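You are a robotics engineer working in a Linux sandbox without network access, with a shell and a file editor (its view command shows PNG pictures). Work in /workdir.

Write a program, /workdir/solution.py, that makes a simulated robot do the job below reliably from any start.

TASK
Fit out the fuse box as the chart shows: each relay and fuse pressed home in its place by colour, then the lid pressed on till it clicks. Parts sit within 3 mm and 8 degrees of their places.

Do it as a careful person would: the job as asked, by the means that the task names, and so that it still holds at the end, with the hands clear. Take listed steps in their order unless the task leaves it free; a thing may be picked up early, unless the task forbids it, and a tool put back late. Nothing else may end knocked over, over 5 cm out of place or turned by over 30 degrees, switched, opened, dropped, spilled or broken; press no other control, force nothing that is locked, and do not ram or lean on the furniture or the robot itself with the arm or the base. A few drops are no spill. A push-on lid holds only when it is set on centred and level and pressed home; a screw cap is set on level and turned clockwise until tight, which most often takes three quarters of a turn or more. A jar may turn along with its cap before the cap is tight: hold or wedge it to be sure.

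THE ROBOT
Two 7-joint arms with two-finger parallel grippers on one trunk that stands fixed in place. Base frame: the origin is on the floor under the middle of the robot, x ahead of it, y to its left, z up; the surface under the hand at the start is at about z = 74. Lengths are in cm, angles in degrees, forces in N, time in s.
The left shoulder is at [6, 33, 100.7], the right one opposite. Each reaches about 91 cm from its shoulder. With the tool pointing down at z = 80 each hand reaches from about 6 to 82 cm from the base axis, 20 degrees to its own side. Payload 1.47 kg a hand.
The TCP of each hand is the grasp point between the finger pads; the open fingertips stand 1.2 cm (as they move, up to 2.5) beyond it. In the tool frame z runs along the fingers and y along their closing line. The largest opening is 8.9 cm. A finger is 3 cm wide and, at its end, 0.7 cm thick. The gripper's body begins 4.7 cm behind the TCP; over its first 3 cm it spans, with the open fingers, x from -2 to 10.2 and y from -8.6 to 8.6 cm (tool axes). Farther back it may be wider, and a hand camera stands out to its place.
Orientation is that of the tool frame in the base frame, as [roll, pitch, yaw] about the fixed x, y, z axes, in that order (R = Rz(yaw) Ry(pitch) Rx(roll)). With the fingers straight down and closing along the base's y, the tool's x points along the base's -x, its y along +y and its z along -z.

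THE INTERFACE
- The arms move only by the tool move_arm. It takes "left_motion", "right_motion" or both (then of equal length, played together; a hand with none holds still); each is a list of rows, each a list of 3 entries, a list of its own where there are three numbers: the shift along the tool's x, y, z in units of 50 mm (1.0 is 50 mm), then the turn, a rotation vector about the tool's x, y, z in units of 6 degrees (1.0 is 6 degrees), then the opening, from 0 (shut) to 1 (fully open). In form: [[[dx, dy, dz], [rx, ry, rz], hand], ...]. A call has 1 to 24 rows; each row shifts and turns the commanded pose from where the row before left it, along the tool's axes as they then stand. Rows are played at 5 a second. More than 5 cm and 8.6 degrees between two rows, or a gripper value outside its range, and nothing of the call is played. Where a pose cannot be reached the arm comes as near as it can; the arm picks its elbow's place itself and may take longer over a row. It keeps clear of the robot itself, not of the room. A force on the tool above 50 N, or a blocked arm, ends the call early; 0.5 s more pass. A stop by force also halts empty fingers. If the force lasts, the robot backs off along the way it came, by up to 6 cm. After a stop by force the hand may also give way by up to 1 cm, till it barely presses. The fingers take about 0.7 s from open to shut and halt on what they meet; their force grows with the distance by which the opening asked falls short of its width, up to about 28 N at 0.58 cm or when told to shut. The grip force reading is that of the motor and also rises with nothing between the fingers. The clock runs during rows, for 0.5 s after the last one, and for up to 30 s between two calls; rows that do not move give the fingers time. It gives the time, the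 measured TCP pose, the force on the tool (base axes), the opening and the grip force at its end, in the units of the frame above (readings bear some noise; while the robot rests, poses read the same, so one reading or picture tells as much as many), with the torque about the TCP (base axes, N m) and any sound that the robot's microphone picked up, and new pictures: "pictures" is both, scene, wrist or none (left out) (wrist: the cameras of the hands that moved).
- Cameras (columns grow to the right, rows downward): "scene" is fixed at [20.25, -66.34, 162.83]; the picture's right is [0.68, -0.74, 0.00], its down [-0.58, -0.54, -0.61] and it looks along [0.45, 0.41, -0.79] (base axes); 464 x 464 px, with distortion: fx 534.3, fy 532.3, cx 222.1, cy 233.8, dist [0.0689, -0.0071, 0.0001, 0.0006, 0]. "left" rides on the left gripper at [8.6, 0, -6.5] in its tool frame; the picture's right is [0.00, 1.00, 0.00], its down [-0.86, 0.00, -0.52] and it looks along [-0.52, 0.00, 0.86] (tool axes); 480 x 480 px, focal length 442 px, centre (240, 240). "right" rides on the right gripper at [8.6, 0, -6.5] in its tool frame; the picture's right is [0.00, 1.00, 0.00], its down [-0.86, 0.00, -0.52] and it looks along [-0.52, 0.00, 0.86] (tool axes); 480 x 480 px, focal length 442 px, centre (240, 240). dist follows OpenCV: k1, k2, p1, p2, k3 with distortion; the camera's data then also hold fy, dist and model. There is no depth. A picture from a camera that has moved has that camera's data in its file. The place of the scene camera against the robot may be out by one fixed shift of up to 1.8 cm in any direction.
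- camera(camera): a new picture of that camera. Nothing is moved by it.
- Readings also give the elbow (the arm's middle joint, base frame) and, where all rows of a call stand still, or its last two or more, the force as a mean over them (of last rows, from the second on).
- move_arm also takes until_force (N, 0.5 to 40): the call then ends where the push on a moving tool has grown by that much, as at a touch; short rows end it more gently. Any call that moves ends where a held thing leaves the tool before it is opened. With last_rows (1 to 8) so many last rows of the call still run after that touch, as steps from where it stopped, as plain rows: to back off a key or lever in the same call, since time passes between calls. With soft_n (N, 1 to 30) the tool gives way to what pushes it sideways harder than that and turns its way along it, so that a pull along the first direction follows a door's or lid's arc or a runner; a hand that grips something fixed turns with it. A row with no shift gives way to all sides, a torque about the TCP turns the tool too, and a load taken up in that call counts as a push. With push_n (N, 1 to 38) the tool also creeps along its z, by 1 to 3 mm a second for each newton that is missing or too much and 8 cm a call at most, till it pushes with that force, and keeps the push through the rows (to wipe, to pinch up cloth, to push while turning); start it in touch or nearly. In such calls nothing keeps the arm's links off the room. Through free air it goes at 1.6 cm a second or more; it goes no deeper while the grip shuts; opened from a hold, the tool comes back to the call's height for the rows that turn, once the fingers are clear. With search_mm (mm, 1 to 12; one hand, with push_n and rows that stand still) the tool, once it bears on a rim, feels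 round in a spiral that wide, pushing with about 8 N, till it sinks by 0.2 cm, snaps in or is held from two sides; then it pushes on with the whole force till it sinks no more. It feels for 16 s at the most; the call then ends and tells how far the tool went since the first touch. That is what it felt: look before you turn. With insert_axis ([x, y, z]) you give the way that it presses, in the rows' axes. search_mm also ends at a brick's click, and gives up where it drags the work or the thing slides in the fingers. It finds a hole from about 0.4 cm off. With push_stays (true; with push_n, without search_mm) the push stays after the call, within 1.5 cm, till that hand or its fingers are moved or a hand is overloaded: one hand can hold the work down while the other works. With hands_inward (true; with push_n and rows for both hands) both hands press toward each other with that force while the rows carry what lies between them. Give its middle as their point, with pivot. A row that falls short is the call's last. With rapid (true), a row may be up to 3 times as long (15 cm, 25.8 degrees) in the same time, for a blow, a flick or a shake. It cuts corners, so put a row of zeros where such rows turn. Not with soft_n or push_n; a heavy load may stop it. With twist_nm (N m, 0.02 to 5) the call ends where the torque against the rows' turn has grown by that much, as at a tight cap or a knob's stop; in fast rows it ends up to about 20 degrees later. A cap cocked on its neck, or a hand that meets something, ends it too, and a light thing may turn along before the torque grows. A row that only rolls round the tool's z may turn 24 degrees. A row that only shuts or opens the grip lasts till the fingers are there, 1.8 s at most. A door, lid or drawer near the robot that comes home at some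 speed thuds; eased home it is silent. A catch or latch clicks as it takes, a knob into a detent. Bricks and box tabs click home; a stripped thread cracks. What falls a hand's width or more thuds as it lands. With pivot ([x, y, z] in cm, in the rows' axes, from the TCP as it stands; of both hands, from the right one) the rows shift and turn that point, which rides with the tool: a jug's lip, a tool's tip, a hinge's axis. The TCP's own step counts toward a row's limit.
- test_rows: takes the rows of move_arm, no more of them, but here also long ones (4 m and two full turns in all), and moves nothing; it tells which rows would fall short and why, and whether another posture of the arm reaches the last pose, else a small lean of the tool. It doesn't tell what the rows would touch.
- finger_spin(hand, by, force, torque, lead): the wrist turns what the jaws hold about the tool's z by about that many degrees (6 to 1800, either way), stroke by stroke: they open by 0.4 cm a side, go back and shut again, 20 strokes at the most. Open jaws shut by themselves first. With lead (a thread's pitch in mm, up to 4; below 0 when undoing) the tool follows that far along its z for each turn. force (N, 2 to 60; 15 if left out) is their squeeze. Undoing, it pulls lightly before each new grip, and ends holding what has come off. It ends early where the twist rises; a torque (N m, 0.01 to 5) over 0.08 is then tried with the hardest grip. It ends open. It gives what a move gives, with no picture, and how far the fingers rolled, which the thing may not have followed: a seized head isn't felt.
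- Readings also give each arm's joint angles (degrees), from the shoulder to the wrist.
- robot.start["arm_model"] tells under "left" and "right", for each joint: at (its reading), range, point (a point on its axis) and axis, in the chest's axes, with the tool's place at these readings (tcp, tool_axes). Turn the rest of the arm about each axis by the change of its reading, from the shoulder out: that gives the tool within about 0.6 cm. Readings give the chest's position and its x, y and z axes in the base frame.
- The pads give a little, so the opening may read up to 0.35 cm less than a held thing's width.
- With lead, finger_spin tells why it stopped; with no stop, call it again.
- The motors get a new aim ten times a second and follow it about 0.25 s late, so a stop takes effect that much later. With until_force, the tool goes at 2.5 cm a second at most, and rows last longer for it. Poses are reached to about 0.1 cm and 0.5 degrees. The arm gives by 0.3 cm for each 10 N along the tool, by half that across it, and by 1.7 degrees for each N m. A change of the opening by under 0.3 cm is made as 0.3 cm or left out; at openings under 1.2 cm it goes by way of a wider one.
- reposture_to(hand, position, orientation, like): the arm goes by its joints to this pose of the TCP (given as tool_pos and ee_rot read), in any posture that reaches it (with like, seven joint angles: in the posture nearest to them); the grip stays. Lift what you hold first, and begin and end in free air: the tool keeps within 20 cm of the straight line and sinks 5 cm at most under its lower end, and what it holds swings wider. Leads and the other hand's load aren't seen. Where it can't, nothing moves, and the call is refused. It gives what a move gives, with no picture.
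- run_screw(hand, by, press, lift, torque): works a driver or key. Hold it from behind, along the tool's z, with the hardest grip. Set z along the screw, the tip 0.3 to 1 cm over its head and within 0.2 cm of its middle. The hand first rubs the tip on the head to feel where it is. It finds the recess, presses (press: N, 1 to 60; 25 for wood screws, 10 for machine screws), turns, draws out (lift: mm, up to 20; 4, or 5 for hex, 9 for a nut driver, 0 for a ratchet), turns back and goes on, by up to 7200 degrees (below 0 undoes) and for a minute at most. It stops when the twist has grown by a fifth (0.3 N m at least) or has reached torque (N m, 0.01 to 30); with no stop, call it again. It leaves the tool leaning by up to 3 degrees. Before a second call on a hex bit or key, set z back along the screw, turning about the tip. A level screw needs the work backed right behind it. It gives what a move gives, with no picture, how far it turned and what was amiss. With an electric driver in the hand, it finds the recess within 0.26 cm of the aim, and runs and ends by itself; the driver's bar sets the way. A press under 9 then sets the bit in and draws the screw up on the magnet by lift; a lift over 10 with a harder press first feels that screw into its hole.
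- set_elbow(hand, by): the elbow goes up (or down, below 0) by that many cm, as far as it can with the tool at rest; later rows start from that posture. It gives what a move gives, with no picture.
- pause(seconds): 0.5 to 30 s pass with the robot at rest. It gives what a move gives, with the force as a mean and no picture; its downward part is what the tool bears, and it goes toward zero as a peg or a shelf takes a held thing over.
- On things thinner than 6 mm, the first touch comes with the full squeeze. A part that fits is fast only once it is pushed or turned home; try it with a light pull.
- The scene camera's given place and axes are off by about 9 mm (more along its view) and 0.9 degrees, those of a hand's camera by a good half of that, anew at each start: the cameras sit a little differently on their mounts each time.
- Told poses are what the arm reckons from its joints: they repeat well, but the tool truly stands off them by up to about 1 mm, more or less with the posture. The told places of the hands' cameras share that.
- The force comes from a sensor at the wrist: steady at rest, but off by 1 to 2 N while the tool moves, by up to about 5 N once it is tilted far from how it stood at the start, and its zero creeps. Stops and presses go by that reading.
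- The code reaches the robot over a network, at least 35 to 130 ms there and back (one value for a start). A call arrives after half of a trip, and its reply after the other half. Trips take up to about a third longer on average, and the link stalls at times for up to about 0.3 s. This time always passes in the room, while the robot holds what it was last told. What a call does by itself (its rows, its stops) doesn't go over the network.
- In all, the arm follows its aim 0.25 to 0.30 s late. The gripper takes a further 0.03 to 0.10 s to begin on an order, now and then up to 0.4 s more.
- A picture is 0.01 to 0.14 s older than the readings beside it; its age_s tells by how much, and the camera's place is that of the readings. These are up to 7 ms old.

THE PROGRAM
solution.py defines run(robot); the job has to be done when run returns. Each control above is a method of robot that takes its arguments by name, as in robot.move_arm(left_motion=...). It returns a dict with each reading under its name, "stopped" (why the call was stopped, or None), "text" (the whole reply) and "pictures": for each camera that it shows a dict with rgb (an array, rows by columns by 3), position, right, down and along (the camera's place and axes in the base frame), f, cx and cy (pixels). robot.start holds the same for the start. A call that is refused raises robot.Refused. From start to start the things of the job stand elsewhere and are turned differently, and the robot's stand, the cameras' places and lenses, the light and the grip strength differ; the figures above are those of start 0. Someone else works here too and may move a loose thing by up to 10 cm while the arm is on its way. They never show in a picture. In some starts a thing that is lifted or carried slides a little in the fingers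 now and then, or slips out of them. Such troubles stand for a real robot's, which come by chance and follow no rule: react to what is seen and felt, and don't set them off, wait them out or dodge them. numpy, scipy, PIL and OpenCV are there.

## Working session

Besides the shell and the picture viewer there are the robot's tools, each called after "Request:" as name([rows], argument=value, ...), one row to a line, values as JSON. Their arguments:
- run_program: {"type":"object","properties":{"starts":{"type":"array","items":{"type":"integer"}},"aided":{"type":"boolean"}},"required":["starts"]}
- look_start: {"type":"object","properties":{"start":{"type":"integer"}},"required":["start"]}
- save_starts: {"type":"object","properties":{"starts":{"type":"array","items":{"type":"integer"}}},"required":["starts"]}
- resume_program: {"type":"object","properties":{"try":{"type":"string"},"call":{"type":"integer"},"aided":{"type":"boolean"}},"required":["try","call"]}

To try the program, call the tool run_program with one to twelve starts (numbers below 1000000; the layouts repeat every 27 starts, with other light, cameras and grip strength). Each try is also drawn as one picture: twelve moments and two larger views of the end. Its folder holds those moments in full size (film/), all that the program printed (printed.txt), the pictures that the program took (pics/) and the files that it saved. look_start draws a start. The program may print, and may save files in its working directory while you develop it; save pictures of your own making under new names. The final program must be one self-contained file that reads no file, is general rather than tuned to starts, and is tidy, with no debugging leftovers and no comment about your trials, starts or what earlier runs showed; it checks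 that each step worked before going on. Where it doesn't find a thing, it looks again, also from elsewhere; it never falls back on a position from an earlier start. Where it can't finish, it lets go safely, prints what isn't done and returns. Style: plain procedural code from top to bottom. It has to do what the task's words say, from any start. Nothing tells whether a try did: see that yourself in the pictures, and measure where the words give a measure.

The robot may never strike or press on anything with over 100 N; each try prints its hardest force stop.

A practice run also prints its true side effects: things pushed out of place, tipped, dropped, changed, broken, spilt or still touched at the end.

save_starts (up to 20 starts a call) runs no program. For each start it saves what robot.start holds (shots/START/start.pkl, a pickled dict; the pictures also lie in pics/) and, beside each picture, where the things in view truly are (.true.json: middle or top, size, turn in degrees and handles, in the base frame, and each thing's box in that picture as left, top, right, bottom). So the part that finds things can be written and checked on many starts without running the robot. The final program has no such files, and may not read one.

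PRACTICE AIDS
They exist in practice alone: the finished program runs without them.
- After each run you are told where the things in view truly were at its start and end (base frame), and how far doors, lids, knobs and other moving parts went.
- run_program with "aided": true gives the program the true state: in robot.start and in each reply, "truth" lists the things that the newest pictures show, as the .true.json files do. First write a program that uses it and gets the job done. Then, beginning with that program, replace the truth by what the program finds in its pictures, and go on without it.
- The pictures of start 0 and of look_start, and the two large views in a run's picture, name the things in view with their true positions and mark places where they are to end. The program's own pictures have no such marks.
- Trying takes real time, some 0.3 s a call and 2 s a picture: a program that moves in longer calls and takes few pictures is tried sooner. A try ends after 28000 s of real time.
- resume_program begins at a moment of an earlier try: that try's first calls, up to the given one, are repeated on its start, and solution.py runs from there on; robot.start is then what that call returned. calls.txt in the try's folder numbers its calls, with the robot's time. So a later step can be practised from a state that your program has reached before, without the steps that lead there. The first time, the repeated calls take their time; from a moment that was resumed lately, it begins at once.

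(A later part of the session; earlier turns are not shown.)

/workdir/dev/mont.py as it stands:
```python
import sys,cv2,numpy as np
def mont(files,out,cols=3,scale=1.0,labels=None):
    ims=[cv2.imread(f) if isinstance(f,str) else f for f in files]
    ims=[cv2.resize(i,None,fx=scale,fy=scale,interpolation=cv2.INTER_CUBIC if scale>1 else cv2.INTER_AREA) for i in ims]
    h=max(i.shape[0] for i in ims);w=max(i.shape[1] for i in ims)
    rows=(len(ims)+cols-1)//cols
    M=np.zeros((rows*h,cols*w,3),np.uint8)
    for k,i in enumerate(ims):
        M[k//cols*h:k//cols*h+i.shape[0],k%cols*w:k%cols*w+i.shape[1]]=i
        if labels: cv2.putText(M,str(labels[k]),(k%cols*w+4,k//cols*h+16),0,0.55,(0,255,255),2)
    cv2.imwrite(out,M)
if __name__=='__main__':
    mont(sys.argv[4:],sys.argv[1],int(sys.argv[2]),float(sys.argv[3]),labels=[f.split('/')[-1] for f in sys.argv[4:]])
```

View /workdir/v/a.png

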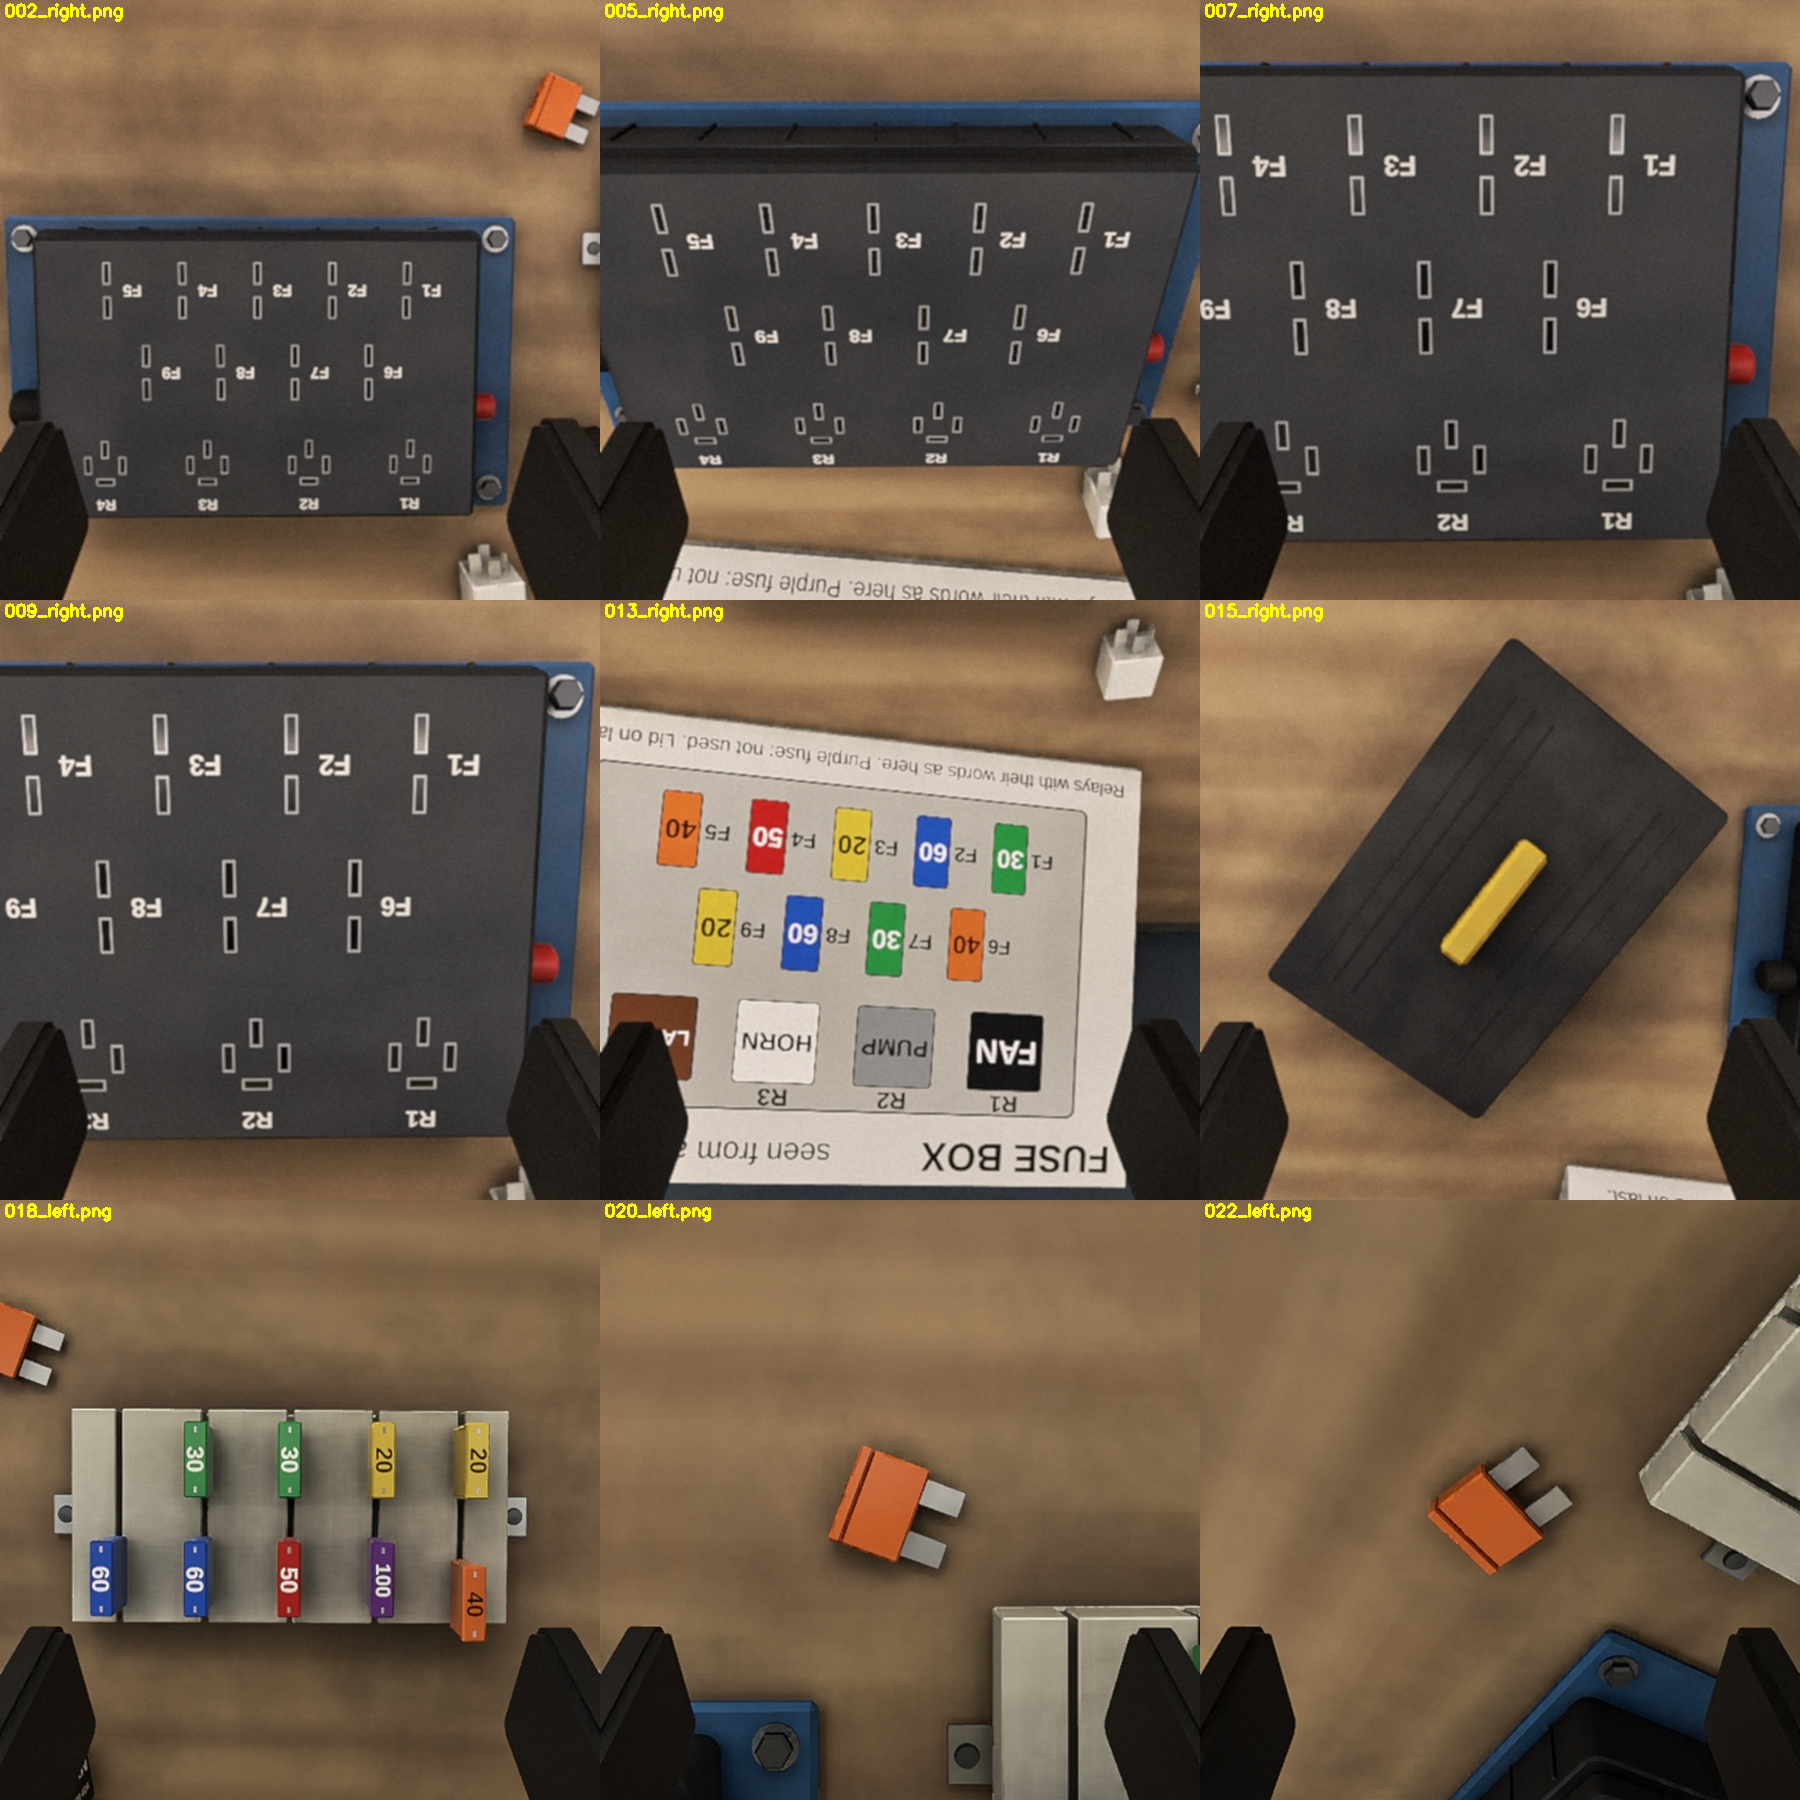

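View /workdir/v/b.png

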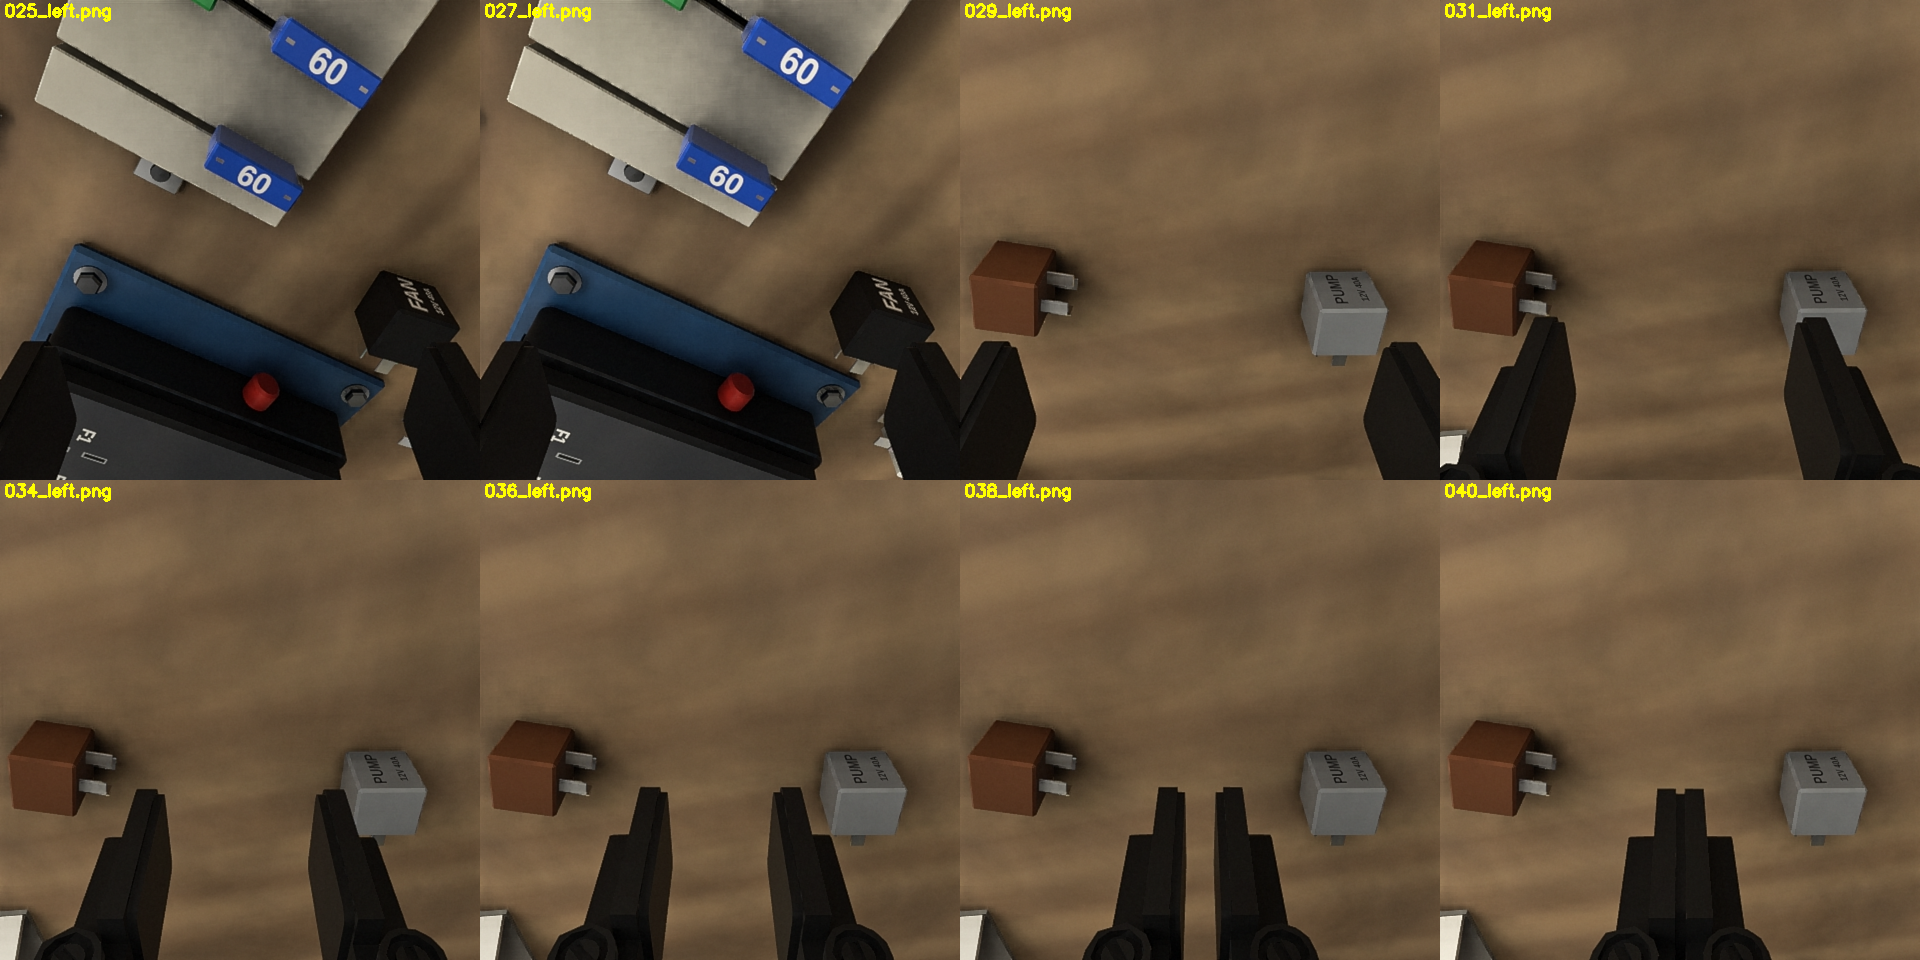

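```bash
cd /workdir; cat > dev/lib1.py <<'E'
import numpy as np, cv2, pickle, time
from scipy.spatial.transform import Rotation as Rot
np.set_printoptions(precision=2,suppress=True,linewidth=160)
S={}
LOG=[]
SH={'left':np.array([6,33,100.7]),'right':np.array([6,-33,100.7])}
def note(r):
    S.update({k:v for k,v in r.items() if k!='pictures'})
    return r
def snap(robot,c,tag=''):
    r=robot.camera(camera=c)
    LOG.append(dict(cam=c,tag=tag,pic=r['pictures'][c],S=dict(S),truth=r.get('truth')))
    return r
def dump():
    pickle.dump(LOG,open('log.pkl','wb'))
def pose(h):
    return np.array(S[h+'_tool_pos'],float),Rot.from_euler('xyz',S[h+'_ee_rot'],degrees=True).as_matrix()
def rz(a): return Rot.from_euler('z',a,degrees=True).as_matrix()
def ry(a): return Rot.from_euler('y',a,degrees=True).as_matrix()
def rx(a): return Rot.from_euler('x',a,degrees=True).as_matrix()
DOWN=np.diag([1.,-1,-1])
def ori(yaw=0,tilt=0): return rz(yaw)@DOWN@ry(tilt)
G={'left':1.0,'right':1.0}
def split(h,p,R):
    z=R[:,2]; ax=np.cross([0,0,-1],z); s=np.linalg.norm(ax)
    sw=ax/max(s,1e-9)*np.arctan2(s,-z[2])
    x=Rot.from_rotvec(-sw).apply(R[:,0])
    az=np.degrees(np.arctan2(*(p-SH[h])[1::-1]))
    return sw,az+(np.degrees(np.arctan2(x[1],x[0]))-az+180)%360-180
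def rows_to(h,p0,R0,p1,R1,g,step=4.0,turn=7.5,first=False):
    s0,t0=split(h,p0,R0);s1,t1=split(h,p1,R1)
    if first: t0=t0%360
    n=int(max(1,np.ceil(np.linalg.norm(p1-p0)/step),np.ceil(1.2*np.hypot(np.degrees(np.linalg.norm(s1-s0)),t1-t0)/turn)))
    rows=[];R=R0
    for i in range(1,n+1):
        Rn=Rot.from_rotvec(s0+(s1-s0)*i/n).as_matrix()@rz(t0+(t1-t0)*i/n)@DOWN
        rows.append([(R.T@(p1-p0)/n/5).tolist(),(Rot.from_matrix(R.T@Rn).as_rotvec(degrees=True)/6).tolist(),g])
        R=Rn
    return rows
def rep(h,p=None,R=None,tag=''):
    p1,R1=pose(h)
    e='' if p is None else f"err {p1-p} {Rot.from_matrix(R.T@R1).as_rotvec(degrees=True)}"
    print(tag,h[0],'t',S['t'],p1,e,'F',S[h+'_force'],'w',S[h+'_width'],'q',np.round(S[h+'_joint angles']).astype(int),S['stopped'] or '',[l for l in S['text'].split('\n') if not l.startswith(('left_','right_','chest','t:','left joints','right joints'))] or '')
def go(robot,h,p,R=None,g=None,pic=None,step=4.0,first=False,still=2,**kw):
    p0,R0=pose(h)
    if R is None:R=R0
    if g is not None:G[h]=g
    rows=rows_to(h,p0,R0,np.array(p,float),R,G[h],step,first=first)+[[[0,0,0],[0,0,0],G[h]]]*still
    while rows:
        a={h+'_motion':rows[:24]};rows=rows[24:]
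        r=note(robot.move_arm(**a,**kw))
        if r['stopped']:break
    rep(h,p,R)
    if pic: snap(robot,h,pic)
    return r
def still(robot,h,n=1,**kw):
    return note(robot.move_arm(**{h+'_motion':[[[0,0,0],[0,0,0],G[h]]]*n},**kw))
def grip(robot,h,w):
    G[h]=w/8.9
    return still(robot,h,2)
def look(robot,h,target,dist,yaw=0,tilt=0,tag='look',**kw):
    R=ori(yaw,tilt)
    al=R@np.array([-.517,0,.856])
    return go(robot,h,np.array(target)-al*dist-R@np.array([8.6,0,-6.5]),R,pic=tag,**kw)
E
cat > dev/e2.py <<'E'
def run(robot):
    note(robot.start)
    t=time.time()
    go(robot,'left',[40,25,100],ori(0,20),first=True)
    go(robot,'right',[45,-20,100],ori(0,20),first=True)
    p=np.array([50,-20,92.]);R=ori(0,20)
    go(robot,'right',p,R,still=0)
    for i in range(3): still(robot,'right',2); rep('right',p,R)
    for i in range(2):
        go(robot,'right',p,R)
    print('real',time.time()-t)
    for d,y,ti in ((24,0,31),(20,0,5),(20,60,25),(20,-50,20),(17,20,50),(20,110,10),(15,0,25)):
        look(robot,'right',[63,-19,77.5],d,y,ti,'box')
    go(robot,'right',[60,-19,90],ori(0,0))
    rows=[[[.2,0,0],[0,0,0],1]]*22
    print(robot.test_rows(right_motion=rows))
    go(robot,'right',[45,-35,98],ori(0,0))
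    for d,y,ti in ((24,-40,40),(22,-10,45),(22,-70,45)):
        look(robot,'left',[63,-17,77.5],d,y,ti,'box')
    go(robot,'left',[45,25,105],ori(-90,50))
    go(robot,'right',[45,-10,88],ori(0,0))
    grip(robot,'right',2.8)
    look(robot,'left',[45,-10,92],32,-90,105,'side')
    snap(robot,'scene')
    look(robot,'left',[45,-10,88],20,-90,105,'side')
    look(robot,'left',[45,-10,92],32,-90,105,'side')
    go(robot,'right',[45,-10,88],ori(-90,0))
    snap(robot,'left','front')
    look(robot,'left',[45,-10,89],22,-90,105,'front')
    grip(robot,'right',0.9); snap(robot,'left','front')
    grip(robot,'right',5); snap(robot,'left','front')
    go(robot,'left',[40,25,100],ori(0,20))
    for w in (5,4,2.8,0.9,0):
        go(robot,'right',[40,-20,77.3],ori(0,0)); grip(robot,'right',w)
        go(robot,'right',[40,-20,75.5],ori(0,0),step=.1,until_force=3,still=0)
        still(robot,'right',3);rep('right',tag='touch')
    go(robot,'right',[40,-20,90],ori(0,0))
    print('real',time.time()-t)
    dump()
E
cat dev/lib1.py dev/e2.py > solution.py
```

```text
(no output)
```

Request:
run_program(starts=[0], aided=true)

```text
start 0: the program ran to its end; ended at 110 s after 80 calls; force stops 0; side effects: none; picture: runs/004_start0/film.png
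truly, at the start (base frame, cm): green fuse middle [54.2, 8.5, 76.1], turned 90.0 degrees; blue fuse middle [58.8, 4.9, 76.1], turned 90.0 degrees; yellow fuse middle [54.2, 15.7, 76.1], turned 90.0 degrees; red fuse middle [58.8, 8.5, 76.1], turned 90.0 degrees; orange fuse middle [49.1, -3.5, 74.4], turned 70.0 degrees; orange fuse middle [59.7, 15.7, 76.1], turned 90.0 degrees; green fuse middle [54.2, 4.9, 76.1], turned 90.0 degrees; blue fuse middle [58.8, 1.3, 76.1], turned 90.0 degrees; yellow fuse middle [54.2, 12.1, 76.1], turned 90.0 degrees; black relay middle [68.3, -2.4, 75.4], turned -80.0 degrees; grey relay middle [80.8, 17.8, 75.4], turned -15.0 degrees; white relay middle [75.3, -7.1, 75.4], turned -174.0 degrees; brown relay middle [75.6, 5.2, 75.4], turned 64.0 degrees; fuse box lid middle [59.7, -49.2, 77.1], turned 142.0 degrees; purple fuse middle [58.8, 12.1, 76.1], turned 90.0 degrees
truly, at the end (base frame, cm): green fuse middle [54.2, 8.5, 76.1], turned 90.0 degrees; blue fuse middle [58.8, 4.9, 76.1], turned 90.0 degrees; yellow fuse middle [54.2, 15.7, 76.1], turned 90.0 degrees; red fuse middle [58.8, 8.5, 76.1], turned 90.0 degrees; orange fuse middle [49.1, -3.5, 74.4], turned 70.0 degrees; orange fuse middle [59.7, 15.7, 76.1], turned 90.0 degrees; green fuse middle [54.2, 4.9, 76.1], turned 90.0 degrees; blue fuse middle [58.8, 1.3, 76.1], turned 90.0 degrees; yellow fuse middle [54.2, 12.1, 76.1], turned 90.0 degrees; black relay middle [68.3, -2.4, 75.4], turned -80.0 degrees; grey relay middle [80.8, 17.8, 75.4], turned -15.0 degrees; white relay middle [75.3, -7.1, 75.4], turned -174.0 degrees; brown relay middle [75.6, 5.2, 75.4], turned 64.0 degrees; fuse box lid middle [59.7, -49.2, 77.1], turned 142.0 degrees; purple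 fuse middle [58.8, 12.1, 76.1], turned 90.0 degrees
ool got ["stopped in row 11 (right hand): the force on the tool changed by as much as was asked; the commanded pose now lies on the row's line, as far along as the tool got"]
touch r t 89.3 [ 40.04 -19.97  76.43]  F [0.1, -0.2, 0.6] w 4.0 q [-90 -15 115 150  30  27  -1]  
 r t 90.5 [ 39.97 -20.04  77.3 ] err [-0.03 -0.04  0.  ] [-0.3 -0.2  0.1] F [0.1, 0.1, 0.0] w 4.0 q [-85 -13 110 150  26  29   2]  
 r t 94.4 [ 39.96 -20.05  76.51] err [-0.04 -0.05  1.01] [-0.   0.1  0.1] F [0.2, -0.1, 0.7] w 2.8 q [-89 -14 114 150  30  27  -1] stopped in row 11 (right hand): the force on the tool changed by as much as was asked; the commanded pose now lies on the row's line, as far along as the tool got ["stopped in row 11 (right hand): the force on the tool changed by as much as was asked; the commanded pose now lies on the row's line, as far along as the tool got"]
touch r t 95.6 [ 39.94 -20.05  76.51]  F [0.1, -0.1, 0.5] w 2.8 q [-89 -14 114 150  30  27  -1]  
 r t 96.8 [ 40.04 -19.98  77.26] err [ 0.04  0.02 -0.04] [ 0.1  0.1 -0. ] F [0.1, 0.1, -0.1] w 2.8 q [-85 -13 110 150  27  28   1]  
 r t 100.6 [ 40.   -19.98  76.52] err [0.   0.02 1.02] [ 0.   0.1 -0. ] F [0.0, 0.2, 0.1] w 0.96 q [-89 -15 114 150  30  27  -1] stopped in row 9 (right hand): the force on the tool changed by as much as was asked; the commanded pose now lies on the row's line, as far along as the tool got ["stopped in row 9 (right hand): the force on the tool changed by as much as was asked; the commanded pose now lies on the row's line, as far along as the tool got"]
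touch r t 101.8 [ 39.99 -19.98  76.52]  F [0.0, 0.2, 0.2] w 0.96 q [-89 -15 114 150  30  27  -1]  
 r t 103.0 [ 40.03 -20.01  77.26] err [ 0.03 -0.01 -0.04] [-0.3 -0.2 -0. ] F [0.0, 0.1, 0.2] w 0.96 q [-85 -14 110 150  27  29   2]  
 r t 107.0 [ 40.02 -19.98  76.43] err [0.02 0.02 0.93] [ 0.4 -0.2  0.1] F [0.0, 0.1, 0.3] w 0.0 q [-90 -15 115 149  31  28  -2] stopped in row 11 (right hand): the force on the tool changed by as much as was asked; the commanded pose now lies on the row's line, as far along as the tool got ["stopped in row 11 (right hand): the force on the tool changed by as much as was asked; the commanded pose now lies on the row's line, as far along as the tool got"]
touch r t 108.2 [ 40.02 -19.99  76.43]  F [-0.1, 0.0, 0.4] w 0.0 q [-90 -15 115 149  31  28  -2]  
 r t 110.1 [ 39.97 -19.92  90.03] err [-0.03  0.08  0.03] [-0.2 -0.   0.2] F [0.1, 0.2, 0.0] w 0.0 q [-39 -28  57 143  28  57  -1]  
real 64.67316699028015
```

```bash
cd /workdir; head -32 $(ls -d runs/* | tail -1)/printed.txt | cut -c1-700
```

```text
 l t 4.4 [ 41.81  20.3  102.77] err [ 1.81 -4.7   2.77] [  9.33  -8.26 -97.9 ] F [0.0, 0.0, -0.1] w 8.88 q [ 158 -110  -26  124  -86  154 -175]  ['left hand out of reach, approached as far as the arm can: row 1 (row 1: joint 7 at its end (1 is at the shoulder); short by 0.4 cm and 6.0 degrees)']
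 r t 11.9 [ 44.97 -20.    99.99] err [-0.03  0.   -0.01] [-0.03 -0.3   0.09] F [-0.6, 0.2, 0.2] w 8.88 q [ 18 -26   3 142  -8  45  26]  
 r t 13.2 [ 50.06 -20.01  92.  ] err [ 0.06 -0.01  0.  ] [-0.1  0.2  0. ] F [-0.5, 0.3, 0.2] w 8.88 q [ 15 -10   2 142 -12  28  28]  
 r t 14.2 [ 50.01 -20.01  92.02] err [ 0.01 -0.01  0.02] [-0.1  0.3  0. ] F [-0.4, -0.1, 0.4] w 8.88 q [ 15 -10   2 142 -12  28  28]  
 r t 15.2 [ 50.01 -20.01  92.02] err [ 0.01 -0.01  0.02] [-0.1  0.3  0. ] F [-0.3, 0.0, 0.5] w 8.88 q [ 15 -10   2 142 -12  28  28]  
 r t 16.2 [ 50.01 -20.01  92.02] err [ 0.01 -0.01  0.02] [-0.1  0.3  0. ] F [-0.3, 0.0, 0.5] w 8.88 q [ 15 -10   2 142 -12  28  28]  
 r t 17.4 [ 50.02 -20.02  92.02] err [ 0.02 -0.02  0.02] [ 0.23 -0.1   0.19] F [-0.6, 0.0, 0.2] w 8.88 q [ 16 -10   2 142 -11  29  27]  
 r t 18.6 [ 50.01 -20.01  92.02] err [ 0.01 -0.01  0.02] [-0.1  0.3  0. ] F [-0.5, 0.1, 0.1] w 8.88 q [ 15 -10   2 142 -12  28  28]  
real 9.348568201065063
 r t 20.2 [ 59.   -18.94  91.42] err [-0.03  0.06 -0.08] [-0.05 -0.4  -0.26] F [-0.7, 0.3, 0.4] w 8.88 q [ 12   5   2 132 -30  15  41]  
 r t 22.3 [ 63.78 -19.05  88.24] err [-0.03 -0.05  0.01] [ 0.12  0.4  -0.2 ] F [0.0, -0.1, 0.2] w 8.88 q [  7  25   8 100  -6  50  17]  
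 r t 25.6 [ 61.54 -21.5   87.88] err [-0.    0.02  0.02] [-0.23 -0.1   0.27] F [-0.4, 0.0, 0.2] w 8.88 q [-21  18  29 118  21  32 -70]  
 r t 30.5 [ 61.71 -17.45  88.05] err [-0.01  0.02 -0.02] [-0.07 -0.3  -0.09] F [-0.2, 0.0, -0.1] w 8.88 q [ 26  22  -5 106 -23  48  86]  
 r t 34.4 [ 57.33 -21.1   82.86] err [ 0.01 -0.03  0.04] [-0.12  0.1  -0.06] F [-1.2, 0.2, 0.6] w 8.88 q [ 54  39 -55 143 -38 -53  42]  
 r t 39.8 [ 63.03 -19.08  88.29] err [-0.01  0.04  0.03] [ 0.12 -0.   -0.1 ] F [0.0, 0.0, -0.1] w 8.88 q [-38  51  68  91 -39  70 -75]  
 r t 44.7 [ 59.55 -19.04  82.91] err [-0.   -0.04  0.02] [0.02 0.2  0.18] F [-0.6, 0.2, 0.4] w 8.88 q [-23  22  36 126 -58  19  62]  
 r t 46.8 [ 60.04 -19.    89.95] err [ 0.04  0.   -0.05] [ 0.1 -0.2  0. ] F [-0.1, 0.0, 0.1] w 8.88 q [-28  30  50 101 -25  62  31]  
{'stopped': None, 'text': 'right hand would fall short: row 16, 17, 18, 19, 20, 21, 22 (row 16: the arm is stretched; short by 0.7 cm and 0.0 degrees; no clear posture reaches the last pose from here; it does with the tool turned by [0.0, -30.0, 0.0] degrees about the base axes)', 'right hand would fall short': 'row 16, 17, 18, 19, 20, 21, 22 (row 16: the arm is stretched; short by 0.7 cm and 0.0 degrees; no clear posture reaches the last pose from here; it does with the tool turned by [0.0, -30.0, 0.0] degrees about the base axes)', 'truth': [{'name': 'green fuse', 'centre': [54.2, 8.5, 76.1], 'size': [0.9, 2.9, 3.4], 'yaw': 90.0, 'tilt': 0, 'foot_top_z': [74.4, 77.9]}, {'name': 'blue fuse'
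 r t 49.1 [ 45.01 -34.99  98.07] err [0.01 0.01 0.07] [-0.2 -0.2 -0.1] F [0.2, 0.0, 0.0] w 8.88 q [-53 -23  45 130  17  67 -17]  
 l t 50.7 [ 41.79  20.28 102.77] err [-16.53  33.35  12.06] [  41.67   -8.52 -131.4 ] F [0.0, -0.2, 0.0] w 8.88 q [ 158 -110  -26  124  -85  154 -175]  
 l t 51.6 [ 41.79  20.28 102.77] err [-14.55  36.11  14.59] [  34.8   -23.25 -103.57] F [0.1, -0.1, 0.0] w 8.88 q [ 158 -110  -26  124  -85  154 -175]  ['left hand out of reach, approached as far as the arm can: row 1 (row 1: joint 7 at its end (1 is at the shoulder); short by 2.2 cm and 6.0 degrees)']
 l t 53.3 [ 41.79  20.28 102.77] err [-18.9   30.93  14.59] [  60.29    5.17 -154.36] F [0.0, -0.2, 0.0] w 8.88 q [ 158 -110  -26  124  -85  154 -175]  ['left hand out of reach, approached as far as the arm can: row 1 (row 1: joint 7 at its end (1 is at the shoulder); short by 1.4 cm and 6.0 degrees)']
 l t 55.0 [ 41.79  20.28 102.77] err [-3.21 -4.72 -2.23] [-73.09 -17.84 159.53] F [0.0, -0.2, 0.0] w 8.88 q [ 158 -110  -26  124  -85  154 -175]  ['left hand out of reach, approached as far as the arm can: row 1 (row 1: joint 7 at its end (1 is at the shoulder); short by 0.2 cm and 6.0 degrees)']
 r t 57.5 [45.07 -9.94 88.04] err [0.07 0.06 0.04] [-0.  0.  0.] F [0.2, 0.2, 0.4] w 8.88 q [-75 -14 103 128  18  50  17]  
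 l t 60.5 [ 41.79  20.29 102.77] err [-3.21  8.05  8.5 ] [ 139.61   18.54 -108.63] F [0.1, -0.3, -0.1] w 8.88 q [ 158 -110  -26  124  -85  154 -175]  ['left hand out of reach, approached as far as the arm can: row 1 (row 1: joint 7 at its end (1 is at the shoulder); short by 0.4 cm and 6.0 degrees)']
 l t 62.3 [ 41.79  20.29 102.77] err [-3.21 19.58 15.84] [ 139.61   18.54 -108.63] F [0.0, -0.2, 0.0] w 8.88 q [ 158 -110  -26  124  -85  154 -175]  ['left hand out of reach, approached as far as the arm can: row 1 (row 1: joint 7 at its end (1 is at the shoulder); short by 0.7 cm and 6.0 degrees)']
 l t 64.0 [ 41.79  20.29 102.77] err [-3.21  8.05  8.5 ] [ 139.61   18.54 -108.63] F [0.2, -0.3, -0.1] w 8.88 q [ 158 -110  -26  124  -85  154 -175]  ['left hand out of reach, approached as far as the arm can: row 1 (row 1: joint 7 at its end (1 is at the shoulder); short by 0.4 cm and 6.0 degrees)']
 r t 68.1 [45.05 -9.96 88.03] err [0.05 0.04 0.03] [ 0.2  0.1 -0. ] F [-0.2, -0.1, 0.0] w 2.8 q [-69 -35  92 126  41  60  91]  
 l t 69.8 [ 41.79  20.29 102.77] err [-3.21 17.66 14.28] [ 139.61   18.54 -108.63] F [0.0, -0.3, 0.1] w 8.88 q [ 158 -110  -26  124  -85  154 -175]  ['left hand out of reach, approached as far as the arm can: row 1 (row 1: joint 7 at its end (1 is at the shoulder); short by 0.7 cm and 6.0 degrees)']
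 l t 73.5 [ 41.79  20.29 102.77] err [ 1.79 -4.71  2.77] [  9.33  -8.26 -97.9 ] F [0.1, -0.2, 0.0] w 8.88 q [ 158 -110  -26  124  -85  154 -175]  ['left hand out of reach, approached as far as the arm can: row 1 (row 1: joint 7 at its end (1 is at the shoulder); short by 0.4 cm and 6.0 degrees)']
 r t 77.5 [ 39.93 -19.98  77.19] err [-0.07  0.02 -0.11] [ 0.5 -0.2  0. ] F [0.0, 0.1, 0.1] w 5.0 q [-86 -13 111 150  27  28   1]  
 r t 81.4 [ 39.97 -19.99  76.3 ] err [-0.03  0.01  0.8 ] [0.1 0.2 0.1] F [0.2, 0.1, 0.2] w 5.0 q [-90 -15 116 150  31  27  -1] stopped in row 12 (right hand): the force on the tool changed by as much as was asked; the commanded pose now lies on the row's line, as far along as the tool got ["stopped in row 12 (right hand): the force on the tool changed by as much as was asked; the commanded pose now lies on the row's line, as far along as the tool got"]
```

```bash
cd /workdir; python3 - <<'E'
s=open('dev/lib1.py').read()
s=s.replace("    if first: t0=t0%360\n","    az=np.degrees(np.arctan2(*(p0-SH[h])[1::-1])); t0+=360*np.round((az+S[h+'_joint angles'][6]*(1 if h=='left' else -1)-t0)/360)\n")
s=s.replace("S['stopped'] or '',[l for l","[l[:150] for l")
s+='''
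from scipy.optimize import least_squares
def fk(h,q):
    m=S['arm_model'][h]
    R=np.eye(3);t=np.zeros(3);P=[];A=[]
    for Rj,pt,ax in zip(Rot.from_rotvec(np.array(m['axis'])*np.radians(np.array(q)-m['at'])[:,None]).as_matrix(),np.array(m['point']),np.array(m['axis'])):
        P.append(R@pt+t);A.append(R@ax)
        t=t+R@(pt-Rj@pt);R=R@Rj
    c=np.array([0,0,100.69])
    return R@m['tcp']+t+c,R@np.array(m['tool_axes']).T,np.array(P)+c,np.array(A)
def ik(h,p,R):
    p=np.array(p,float)
    sg=1 if h=='right' else -1
    az=np.degrees(np.arctan2(*(p-24.7*R[:,2]-SH[h])[1::-1]))
    tw=split(h,p,R)[1]-az
    q0=np.array([sg*az,10,0,110,0,40,np.clip(-sg*tw,-160,160)])
    lim=np.array(S['arm_model'][h]['range'])
    w=np.array([.3,.05,.5,.05,.5,.05,.1])*0.002
    def f(q):
        a,B,_,_=fk(h,q)
        return np.r_[a-p,Rot.from_matrix(R.T@B).as_rotvec()*30,w*(q-q0)]
    r=least_squares(f,q0,bounds=(lim[:,0]+8,lim[:,1]-8),xtol=1e-4,ftol=1e-4)
    return r.x,np.linalg.norm(r.fun[:6])
def jgo(robot,h,p,R,pic=None):
    q,e=ik(h,p,R)
    try: note(robot.reposture_to(hand=h,position=[float(a) for a in p],orientation=Rot.from_matrix(R).as_euler('xyz',degrees=True).tolist(),like=q.tolist()))
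    except robot.Refused as x: print('refused',x)
    rep(h,np.array(p),R,f'J{np.round(q).astype(int)} {e:.2f}')
    if pic: snap(robot,h,pic)
def jlook(robot,h,target,dist,yaw=0,tilt=0,tag='look'):
    R=ori(yaw,tilt)
    al=R@np.array([-.517,0,.856])
    return jgo(robot,h,np.array(target)-al*dist-R@np.array([8.6,0,-6.5]),R,pic=tag)
'''
open('dev/lib1.py','w').write(s)
E
cat > dev/e2.py <<'E'
def run(robot):
    note(robot.start)
    t=time.time()
    jgo(robot,'right',[45,-35,98],ori(0,0))
    jgo(robot,'left',[40,25,100],ori(0,20))
    for d,y,ti in ((24,-40,40),(22,-10,45),(22,-70,45)):
        jlook(robot,'left',[63,-17,77.5],d,y,ti,'box')
    jgo(robot,'left',[45,25,105],ori(-90,50))
    jgo(robot,'right',[45,-10,88],ori(0,0))
    grip(robot,'right',2.8)
    jlook(robot,'left',[45,-10,96],36,-90,110,'side')
    snap(robot,'scene')
    look(robot,'left',[45,-10,88],20,-90,115,'side')
    look(robot,'left',[45,-10,96],36,-90,110,'side')
    go(robot,'right',[45,-10,88],ori(-90,0))
    snap(robot,'left','front')
    look(robot,'left',[45,-10,89],22,-90,115,'front')
    grip(robot,'right',0.9); snap(robot,'left','front')
    grip(robot,'right',5); snap(robot,'left','front')
    print('real',time.time()-t)
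    c=np.array([45,0,88.])
    Rl=ori(-90,45);Rr=rz(90)@DOWN@ry(45)@rz(90)
    print(Rl,Rr)
    go(robot,'right',[45,-25,95],ori(-90,0))
    jgo(robot,'left',c-2*Rl[:,2],Rl); grip(robot,'left',2.9)
    jgo(robot,'right',c-12*Rr[:,2],Rr,'meet'); grip(robot,'right',2.5)
    go(robot,'right',c-6*Rr[:,2],Rr,pic='meet')
    go(robot,'right',c-3*Rr[:,2],Rr,pic='meet',step=1)
    snap(robot,'left');snap(robot,'scene')
    dump()
E
cat dev/lib1.py dev/e2.py > solution.py
```

```text
(no output)
```

Request:
run_program(starts=[0], aided=true)

```text
start 0: the program ran to its end; ended at 50 s after 38 calls; force stops 0; side effects: none; picture: runs/005_start0/film.png
truly, at the start (base frame, cm): green fuse middle [54.2, 8.5, 76.1], turned 90.0 degrees; blue fuse middle [58.8, 4.9, 76.1], turned 90.0 degrees; yellow fuse middle [54.2, 15.7, 76.1], turned 90.0 degrees; red fuse middle [58.8, 8.5, 76.1], turned 90.0 degrees; orange fuse middle [49.1, -3.5, 74.4], turned 70.0 degrees; orange fuse middle [59.7, 15.7, 76.1], turned 90.0 degrees; green fuse middle [54.2, 4.9, 76.1], turned 90.0 degrees; blue fuse middle [58.8, 1.3, 76.1], turned 90.0 degrees; yellow fuse middle [54.2, 12.1, 76.1], turned 90.0 degrees; black relay middle [68.3, -2.4, 75.4], turned -80.0 degrees; grey relay middle [80.8, 17.8, 75.4], turned -15.0 degrees; white relay middle [75.3, -7.1, 75.4], turned -174.0 degrees; brown relay middle [75.6, 5.2, 75.4], turned 64.0 degrees; fuse box lid middle [59.7, -49.2, 77.1], turned 142.0 degrees; purple fuse middle [58.8, 12.1, 76.1], turned 90.0 degrees
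truly, at the end (base frame, cm): green fuse middle [54.2, 8.5, 76.1], turned 90.0 degrees; blue fuse middle [58.8, 4.9, 76.1], turned 90.0 degrees; orange fuse middle [49.1, -3.5, 74.4], turned 70.0 degrees; green fuse middle [54.2, 4.9, 76.1], turned 90.0 degrees; blue fuse middle [58.8, 1.3, 76.1], turned 90.0 degrees; black relay middle [68.3, -2.4, 75.4], turned -80.0 degrees; grey relay middle [80.8, 17.8, 75.4], turned -15.0 degrees; white relay middle [75.3, -7.1, 75.4], turned -174.0 degrees; brown relay middle [75.6, 5.2, 75.4], turned 64.0 degrees; fuse box lid middle [59.7, -49.2, 77.1], turned 142.0 degrees
58  3.97 89.11] err [0.58 3.61 4.02] [-0.   -1.84  1.38] F [-0.2, -0.2, 0.0] w 8.88 q [ -14   46   20  125   92   99 -170] ['the left wrist leant on something, up to 120 N', 'hardest press of base, trunk or arm so far: 107 N', 'stops so far: 1', 'stopped in row 6 (left hand): the arm was blocked (hand on something outside); the commanded pose is now the measured one']
 l t 27.5 [44.93 16.33 97.1 ] err [-0.07  0.06  0.01] [-0.11 -0.2   0.03] F [-0.1, -0.2, 0.1] w 8.88 q [ -26   27   13  133   82  108 -157] ['hardest press of base, trunk or arm so far: 107 N', 'stops so far: 1']
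 r t 31.6 [44.91 -9.93 87.93] err [-0.09  0.07 -0.07] [ 0.1 -0.  -0.2] F [0.0, -0.1, 0.0] w 2.8 q [ 27   3   4 129   0  48 121] ['hardest press of base, trunk or arm so far: 107 N', 'stops so far: 1']
 l t 33.5 [45.21  4.64 88.3 ] err [0.21 2.29 2.  ] [-0.28 -0.9   0.37] F [-0.3, 0.0, 0.0] w 8.88 q [ -15   48   20  124   90  100 -171] ['the left wrist leant on something, up to 19 N', 'hardest press of base, trunk or arm so far: 107 N', 'stops so far: 2', 'stopped in row 6 (left hand): the arm was blocked; the commanded pose is now the measured one']
real 23.66963529586792
[[ 0.   -1.    0.  ]
 [-0.71 -0.   -0.71]
 [ 0.71  0.   -0.71]] [[ 1.    0.    0.  ]
 [-0.   -0.71  0.71]
 [ 0.   -0.71 -0.71]]
 r t 38.4 [ 44.93 -24.98  95.  ] err [-0.07  0.02  0.  ] [ 0.   0.1 -0.1] F [-0.1, -0.1, -0.1] w 5.0 q [ 17 -13  -5 133  -1  60 103] ['the left wrist leant on something, up to 20 N', 'hardest press of base, trunk or arm so far: 107 N', 'stops so far: 2']
J[  22    4    5  133   69   42 -117] 0.00 l t 40.3 [45.05  1.43 89.48] err [0.05 0.02 0.07] [ 0.03 -0.1   0.07] F [0.1, -0.1, 0.3] w 8.88 q [  21    4    6  133   69   42 -117] ['the left wrist leant on something, up to 16 N', 'hardest press of base, trunk or arm so far: 107 N', 'stops so far: 2']
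J[ 19  -8  -3 135  56  54 -20] 0.00 r t 45.0 [44.98 -8.53 96.44] err [-0.02 -0.04 -0.05] [ 0.   -0.07  0.07] F [-0.5, -0.4, -0.5] w 5.0 q [ 23  -8  -7 136  56  54 -20] ['hardest press of base, trunk or arm so far: 107 N', 'stops so far: 2']
 r t 47.9 [44.94 -4.29 92.23] err [-0.06 -0.05 -0.01] [ 0.   -0.07  0.07] F [-0.5, -0.1, -0.2] w 2.48 q [ 26  -1  -3 135  64  46 -24] ['hardest press of base, trunk or arm so far: 107 N', 'stops so far: 2']
 r t 49.8 [45.11 -2.27 90.39] err [ 0.11 -0.15  0.27] [ 0.2  -0.   -0.28] F [-3.1, -5.9, 5.9] w 2.52 q [ 28   3  -2 134  68  44 -27] ['hardest press of base, trunk or arm so far: 107 N', 'stops so far: 2']
```

```bash
cd /workdir; R=$(ls -d runs/* | tail -1); head -13 $R/printed.txt | cut -c1-300; python3 dev/mont.py v/a.png 4 1 $(ls $R/pics/*.png | grep -v 000_ | tail -12)
```

```text
J[ -3 -16   0 131   0  65  -3] 0.00 r t 3.5 [ 45.   -35.    98.03] err [0.   0.   0.03] [0.2 0.  0.2] F [0.3, -0.2, 0.0] w 8.88 q [ -2 -16   0 131   0  65  -3] 
J[ 13 -41   3 153  -5  49  18] 0.00 l t 7.6 [39.95 25.02 99.97] err [-0.05  0.02 -0.03] [-0.07  0.3   0.19] F [-0.1, -0.2, -0.2] w 8.88 q [ 12 -41   3 153  -4  48  17] 
J[ 43  29  -2 107  -1   4   3] 0.00 l t 9.8 [ 58.26 -13.08  90.66] err [-0.06 -0.01 -0.05] [0.14 0.   0.08] F [0.0, -0.1, -0.1] w 8.88 q [ 44  29  -3 107  -2   4   4] 
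J[ 83  41 -42 101 -21  13  66] 0.00 l t 12.1 [ 56.35 -15.79  88.18] err [ 0.01  0.04 -0.  ] [-0.13  0.   -0.07] F [0.2, 0.1, -0.2] w 8.88 q [ 83  42 -43 102 -20  12  66] 
J[ -1  41  43 103  18   9 -61] 0.00 l t 15.7 [ 60.67 -10.65  88.15] err [-0.02 -0.   -0.03] [-0.01  0.    0.21] F [-0.3, -0.2, 0.0] w 8.88 q [ -1  42  44 103  15   9 -59] 
J[  -9  -12   -5  126   47   85 -117] 0.00 l t 18.1 [ 45.    25.03 105.04] err [0.   0.03 0.04] [ 0.22 -0.1   0.06] F [0.0, -0.2, 0.1] w 8.88 q [  -9  -12   -6  126   47   84 -117] 
J[ 31   3   0 128   0  48  31] 0.00 r t 19.7 [45.01 -9.97 87.98] err [ 0.01  0.03 -0.02] [0. 0. 0.] F [0.1, 0.2, 0.1] w 8.88 q [ 24   3   6 128   0  48  31] 
J[ -25   27   12  133   82  109 -157] 0.00 l t 23.0 [45.01 16.25 97.06] err [ 0.01 -0.02 -0.03] [-0.08 -0.   -0.1 ] F [-0.2, -0.1, 0.0] w 8.88 q [ -26   27   12  133   82  109 -157] 
 l t 25.6 [45.58  3.97 89.11] err [0.58 3.61 4.02] [-0.   -1.84  1.38] F [-0.2, -0.2, 0.0] w 8.88 q [ -14   46   20  125   92   99 -170] ['the left wrist leant on something, up to 120 N', 'hardest press of base, trunk or arm so far: 107 N', 'stops so far: 1', 'stopped in row 6 (left hand): the arm w
 l t 27.5 [44.93 16.33 97.1 ] err [-0.07  0.06  0.01] [-0.11 -0.2   0.03] F [-0.1, -0.2, 0.1] w 8.88 q [ -26   27   13  133   82  108 -157] ['hardest press of base, trunk or arm so far: 107 N', 'stops so far: 1']
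 r t 31.6 [44.91 -9.93 87.93] err [-0.09  0.07 -0.07] [ 0.1 -0.  -0.2] F [0.0, -0.1, 0.0] w 2.8 q [ 27   3   4 129   0  48 121] ['hardest press of base, trunk or arm so far: 107 N', 'stops so far: 1']
 l t 33.5 [45.21  4.64 88.3 ] err [0.21 2.29 2.  ] [-0.28 -0.9   0.37] F [-0.3, 0.0, 0.0] w 8.88 q [ -15   48   20  124   90  100 -171] ['the left wrist leant on something, up to 19 N', 'hardest press of base, trunk or arm so far: 107 N', 'stops so far: 2', 'stopped in row 6 (left hand): the arm was
real 23.66963529586792
```

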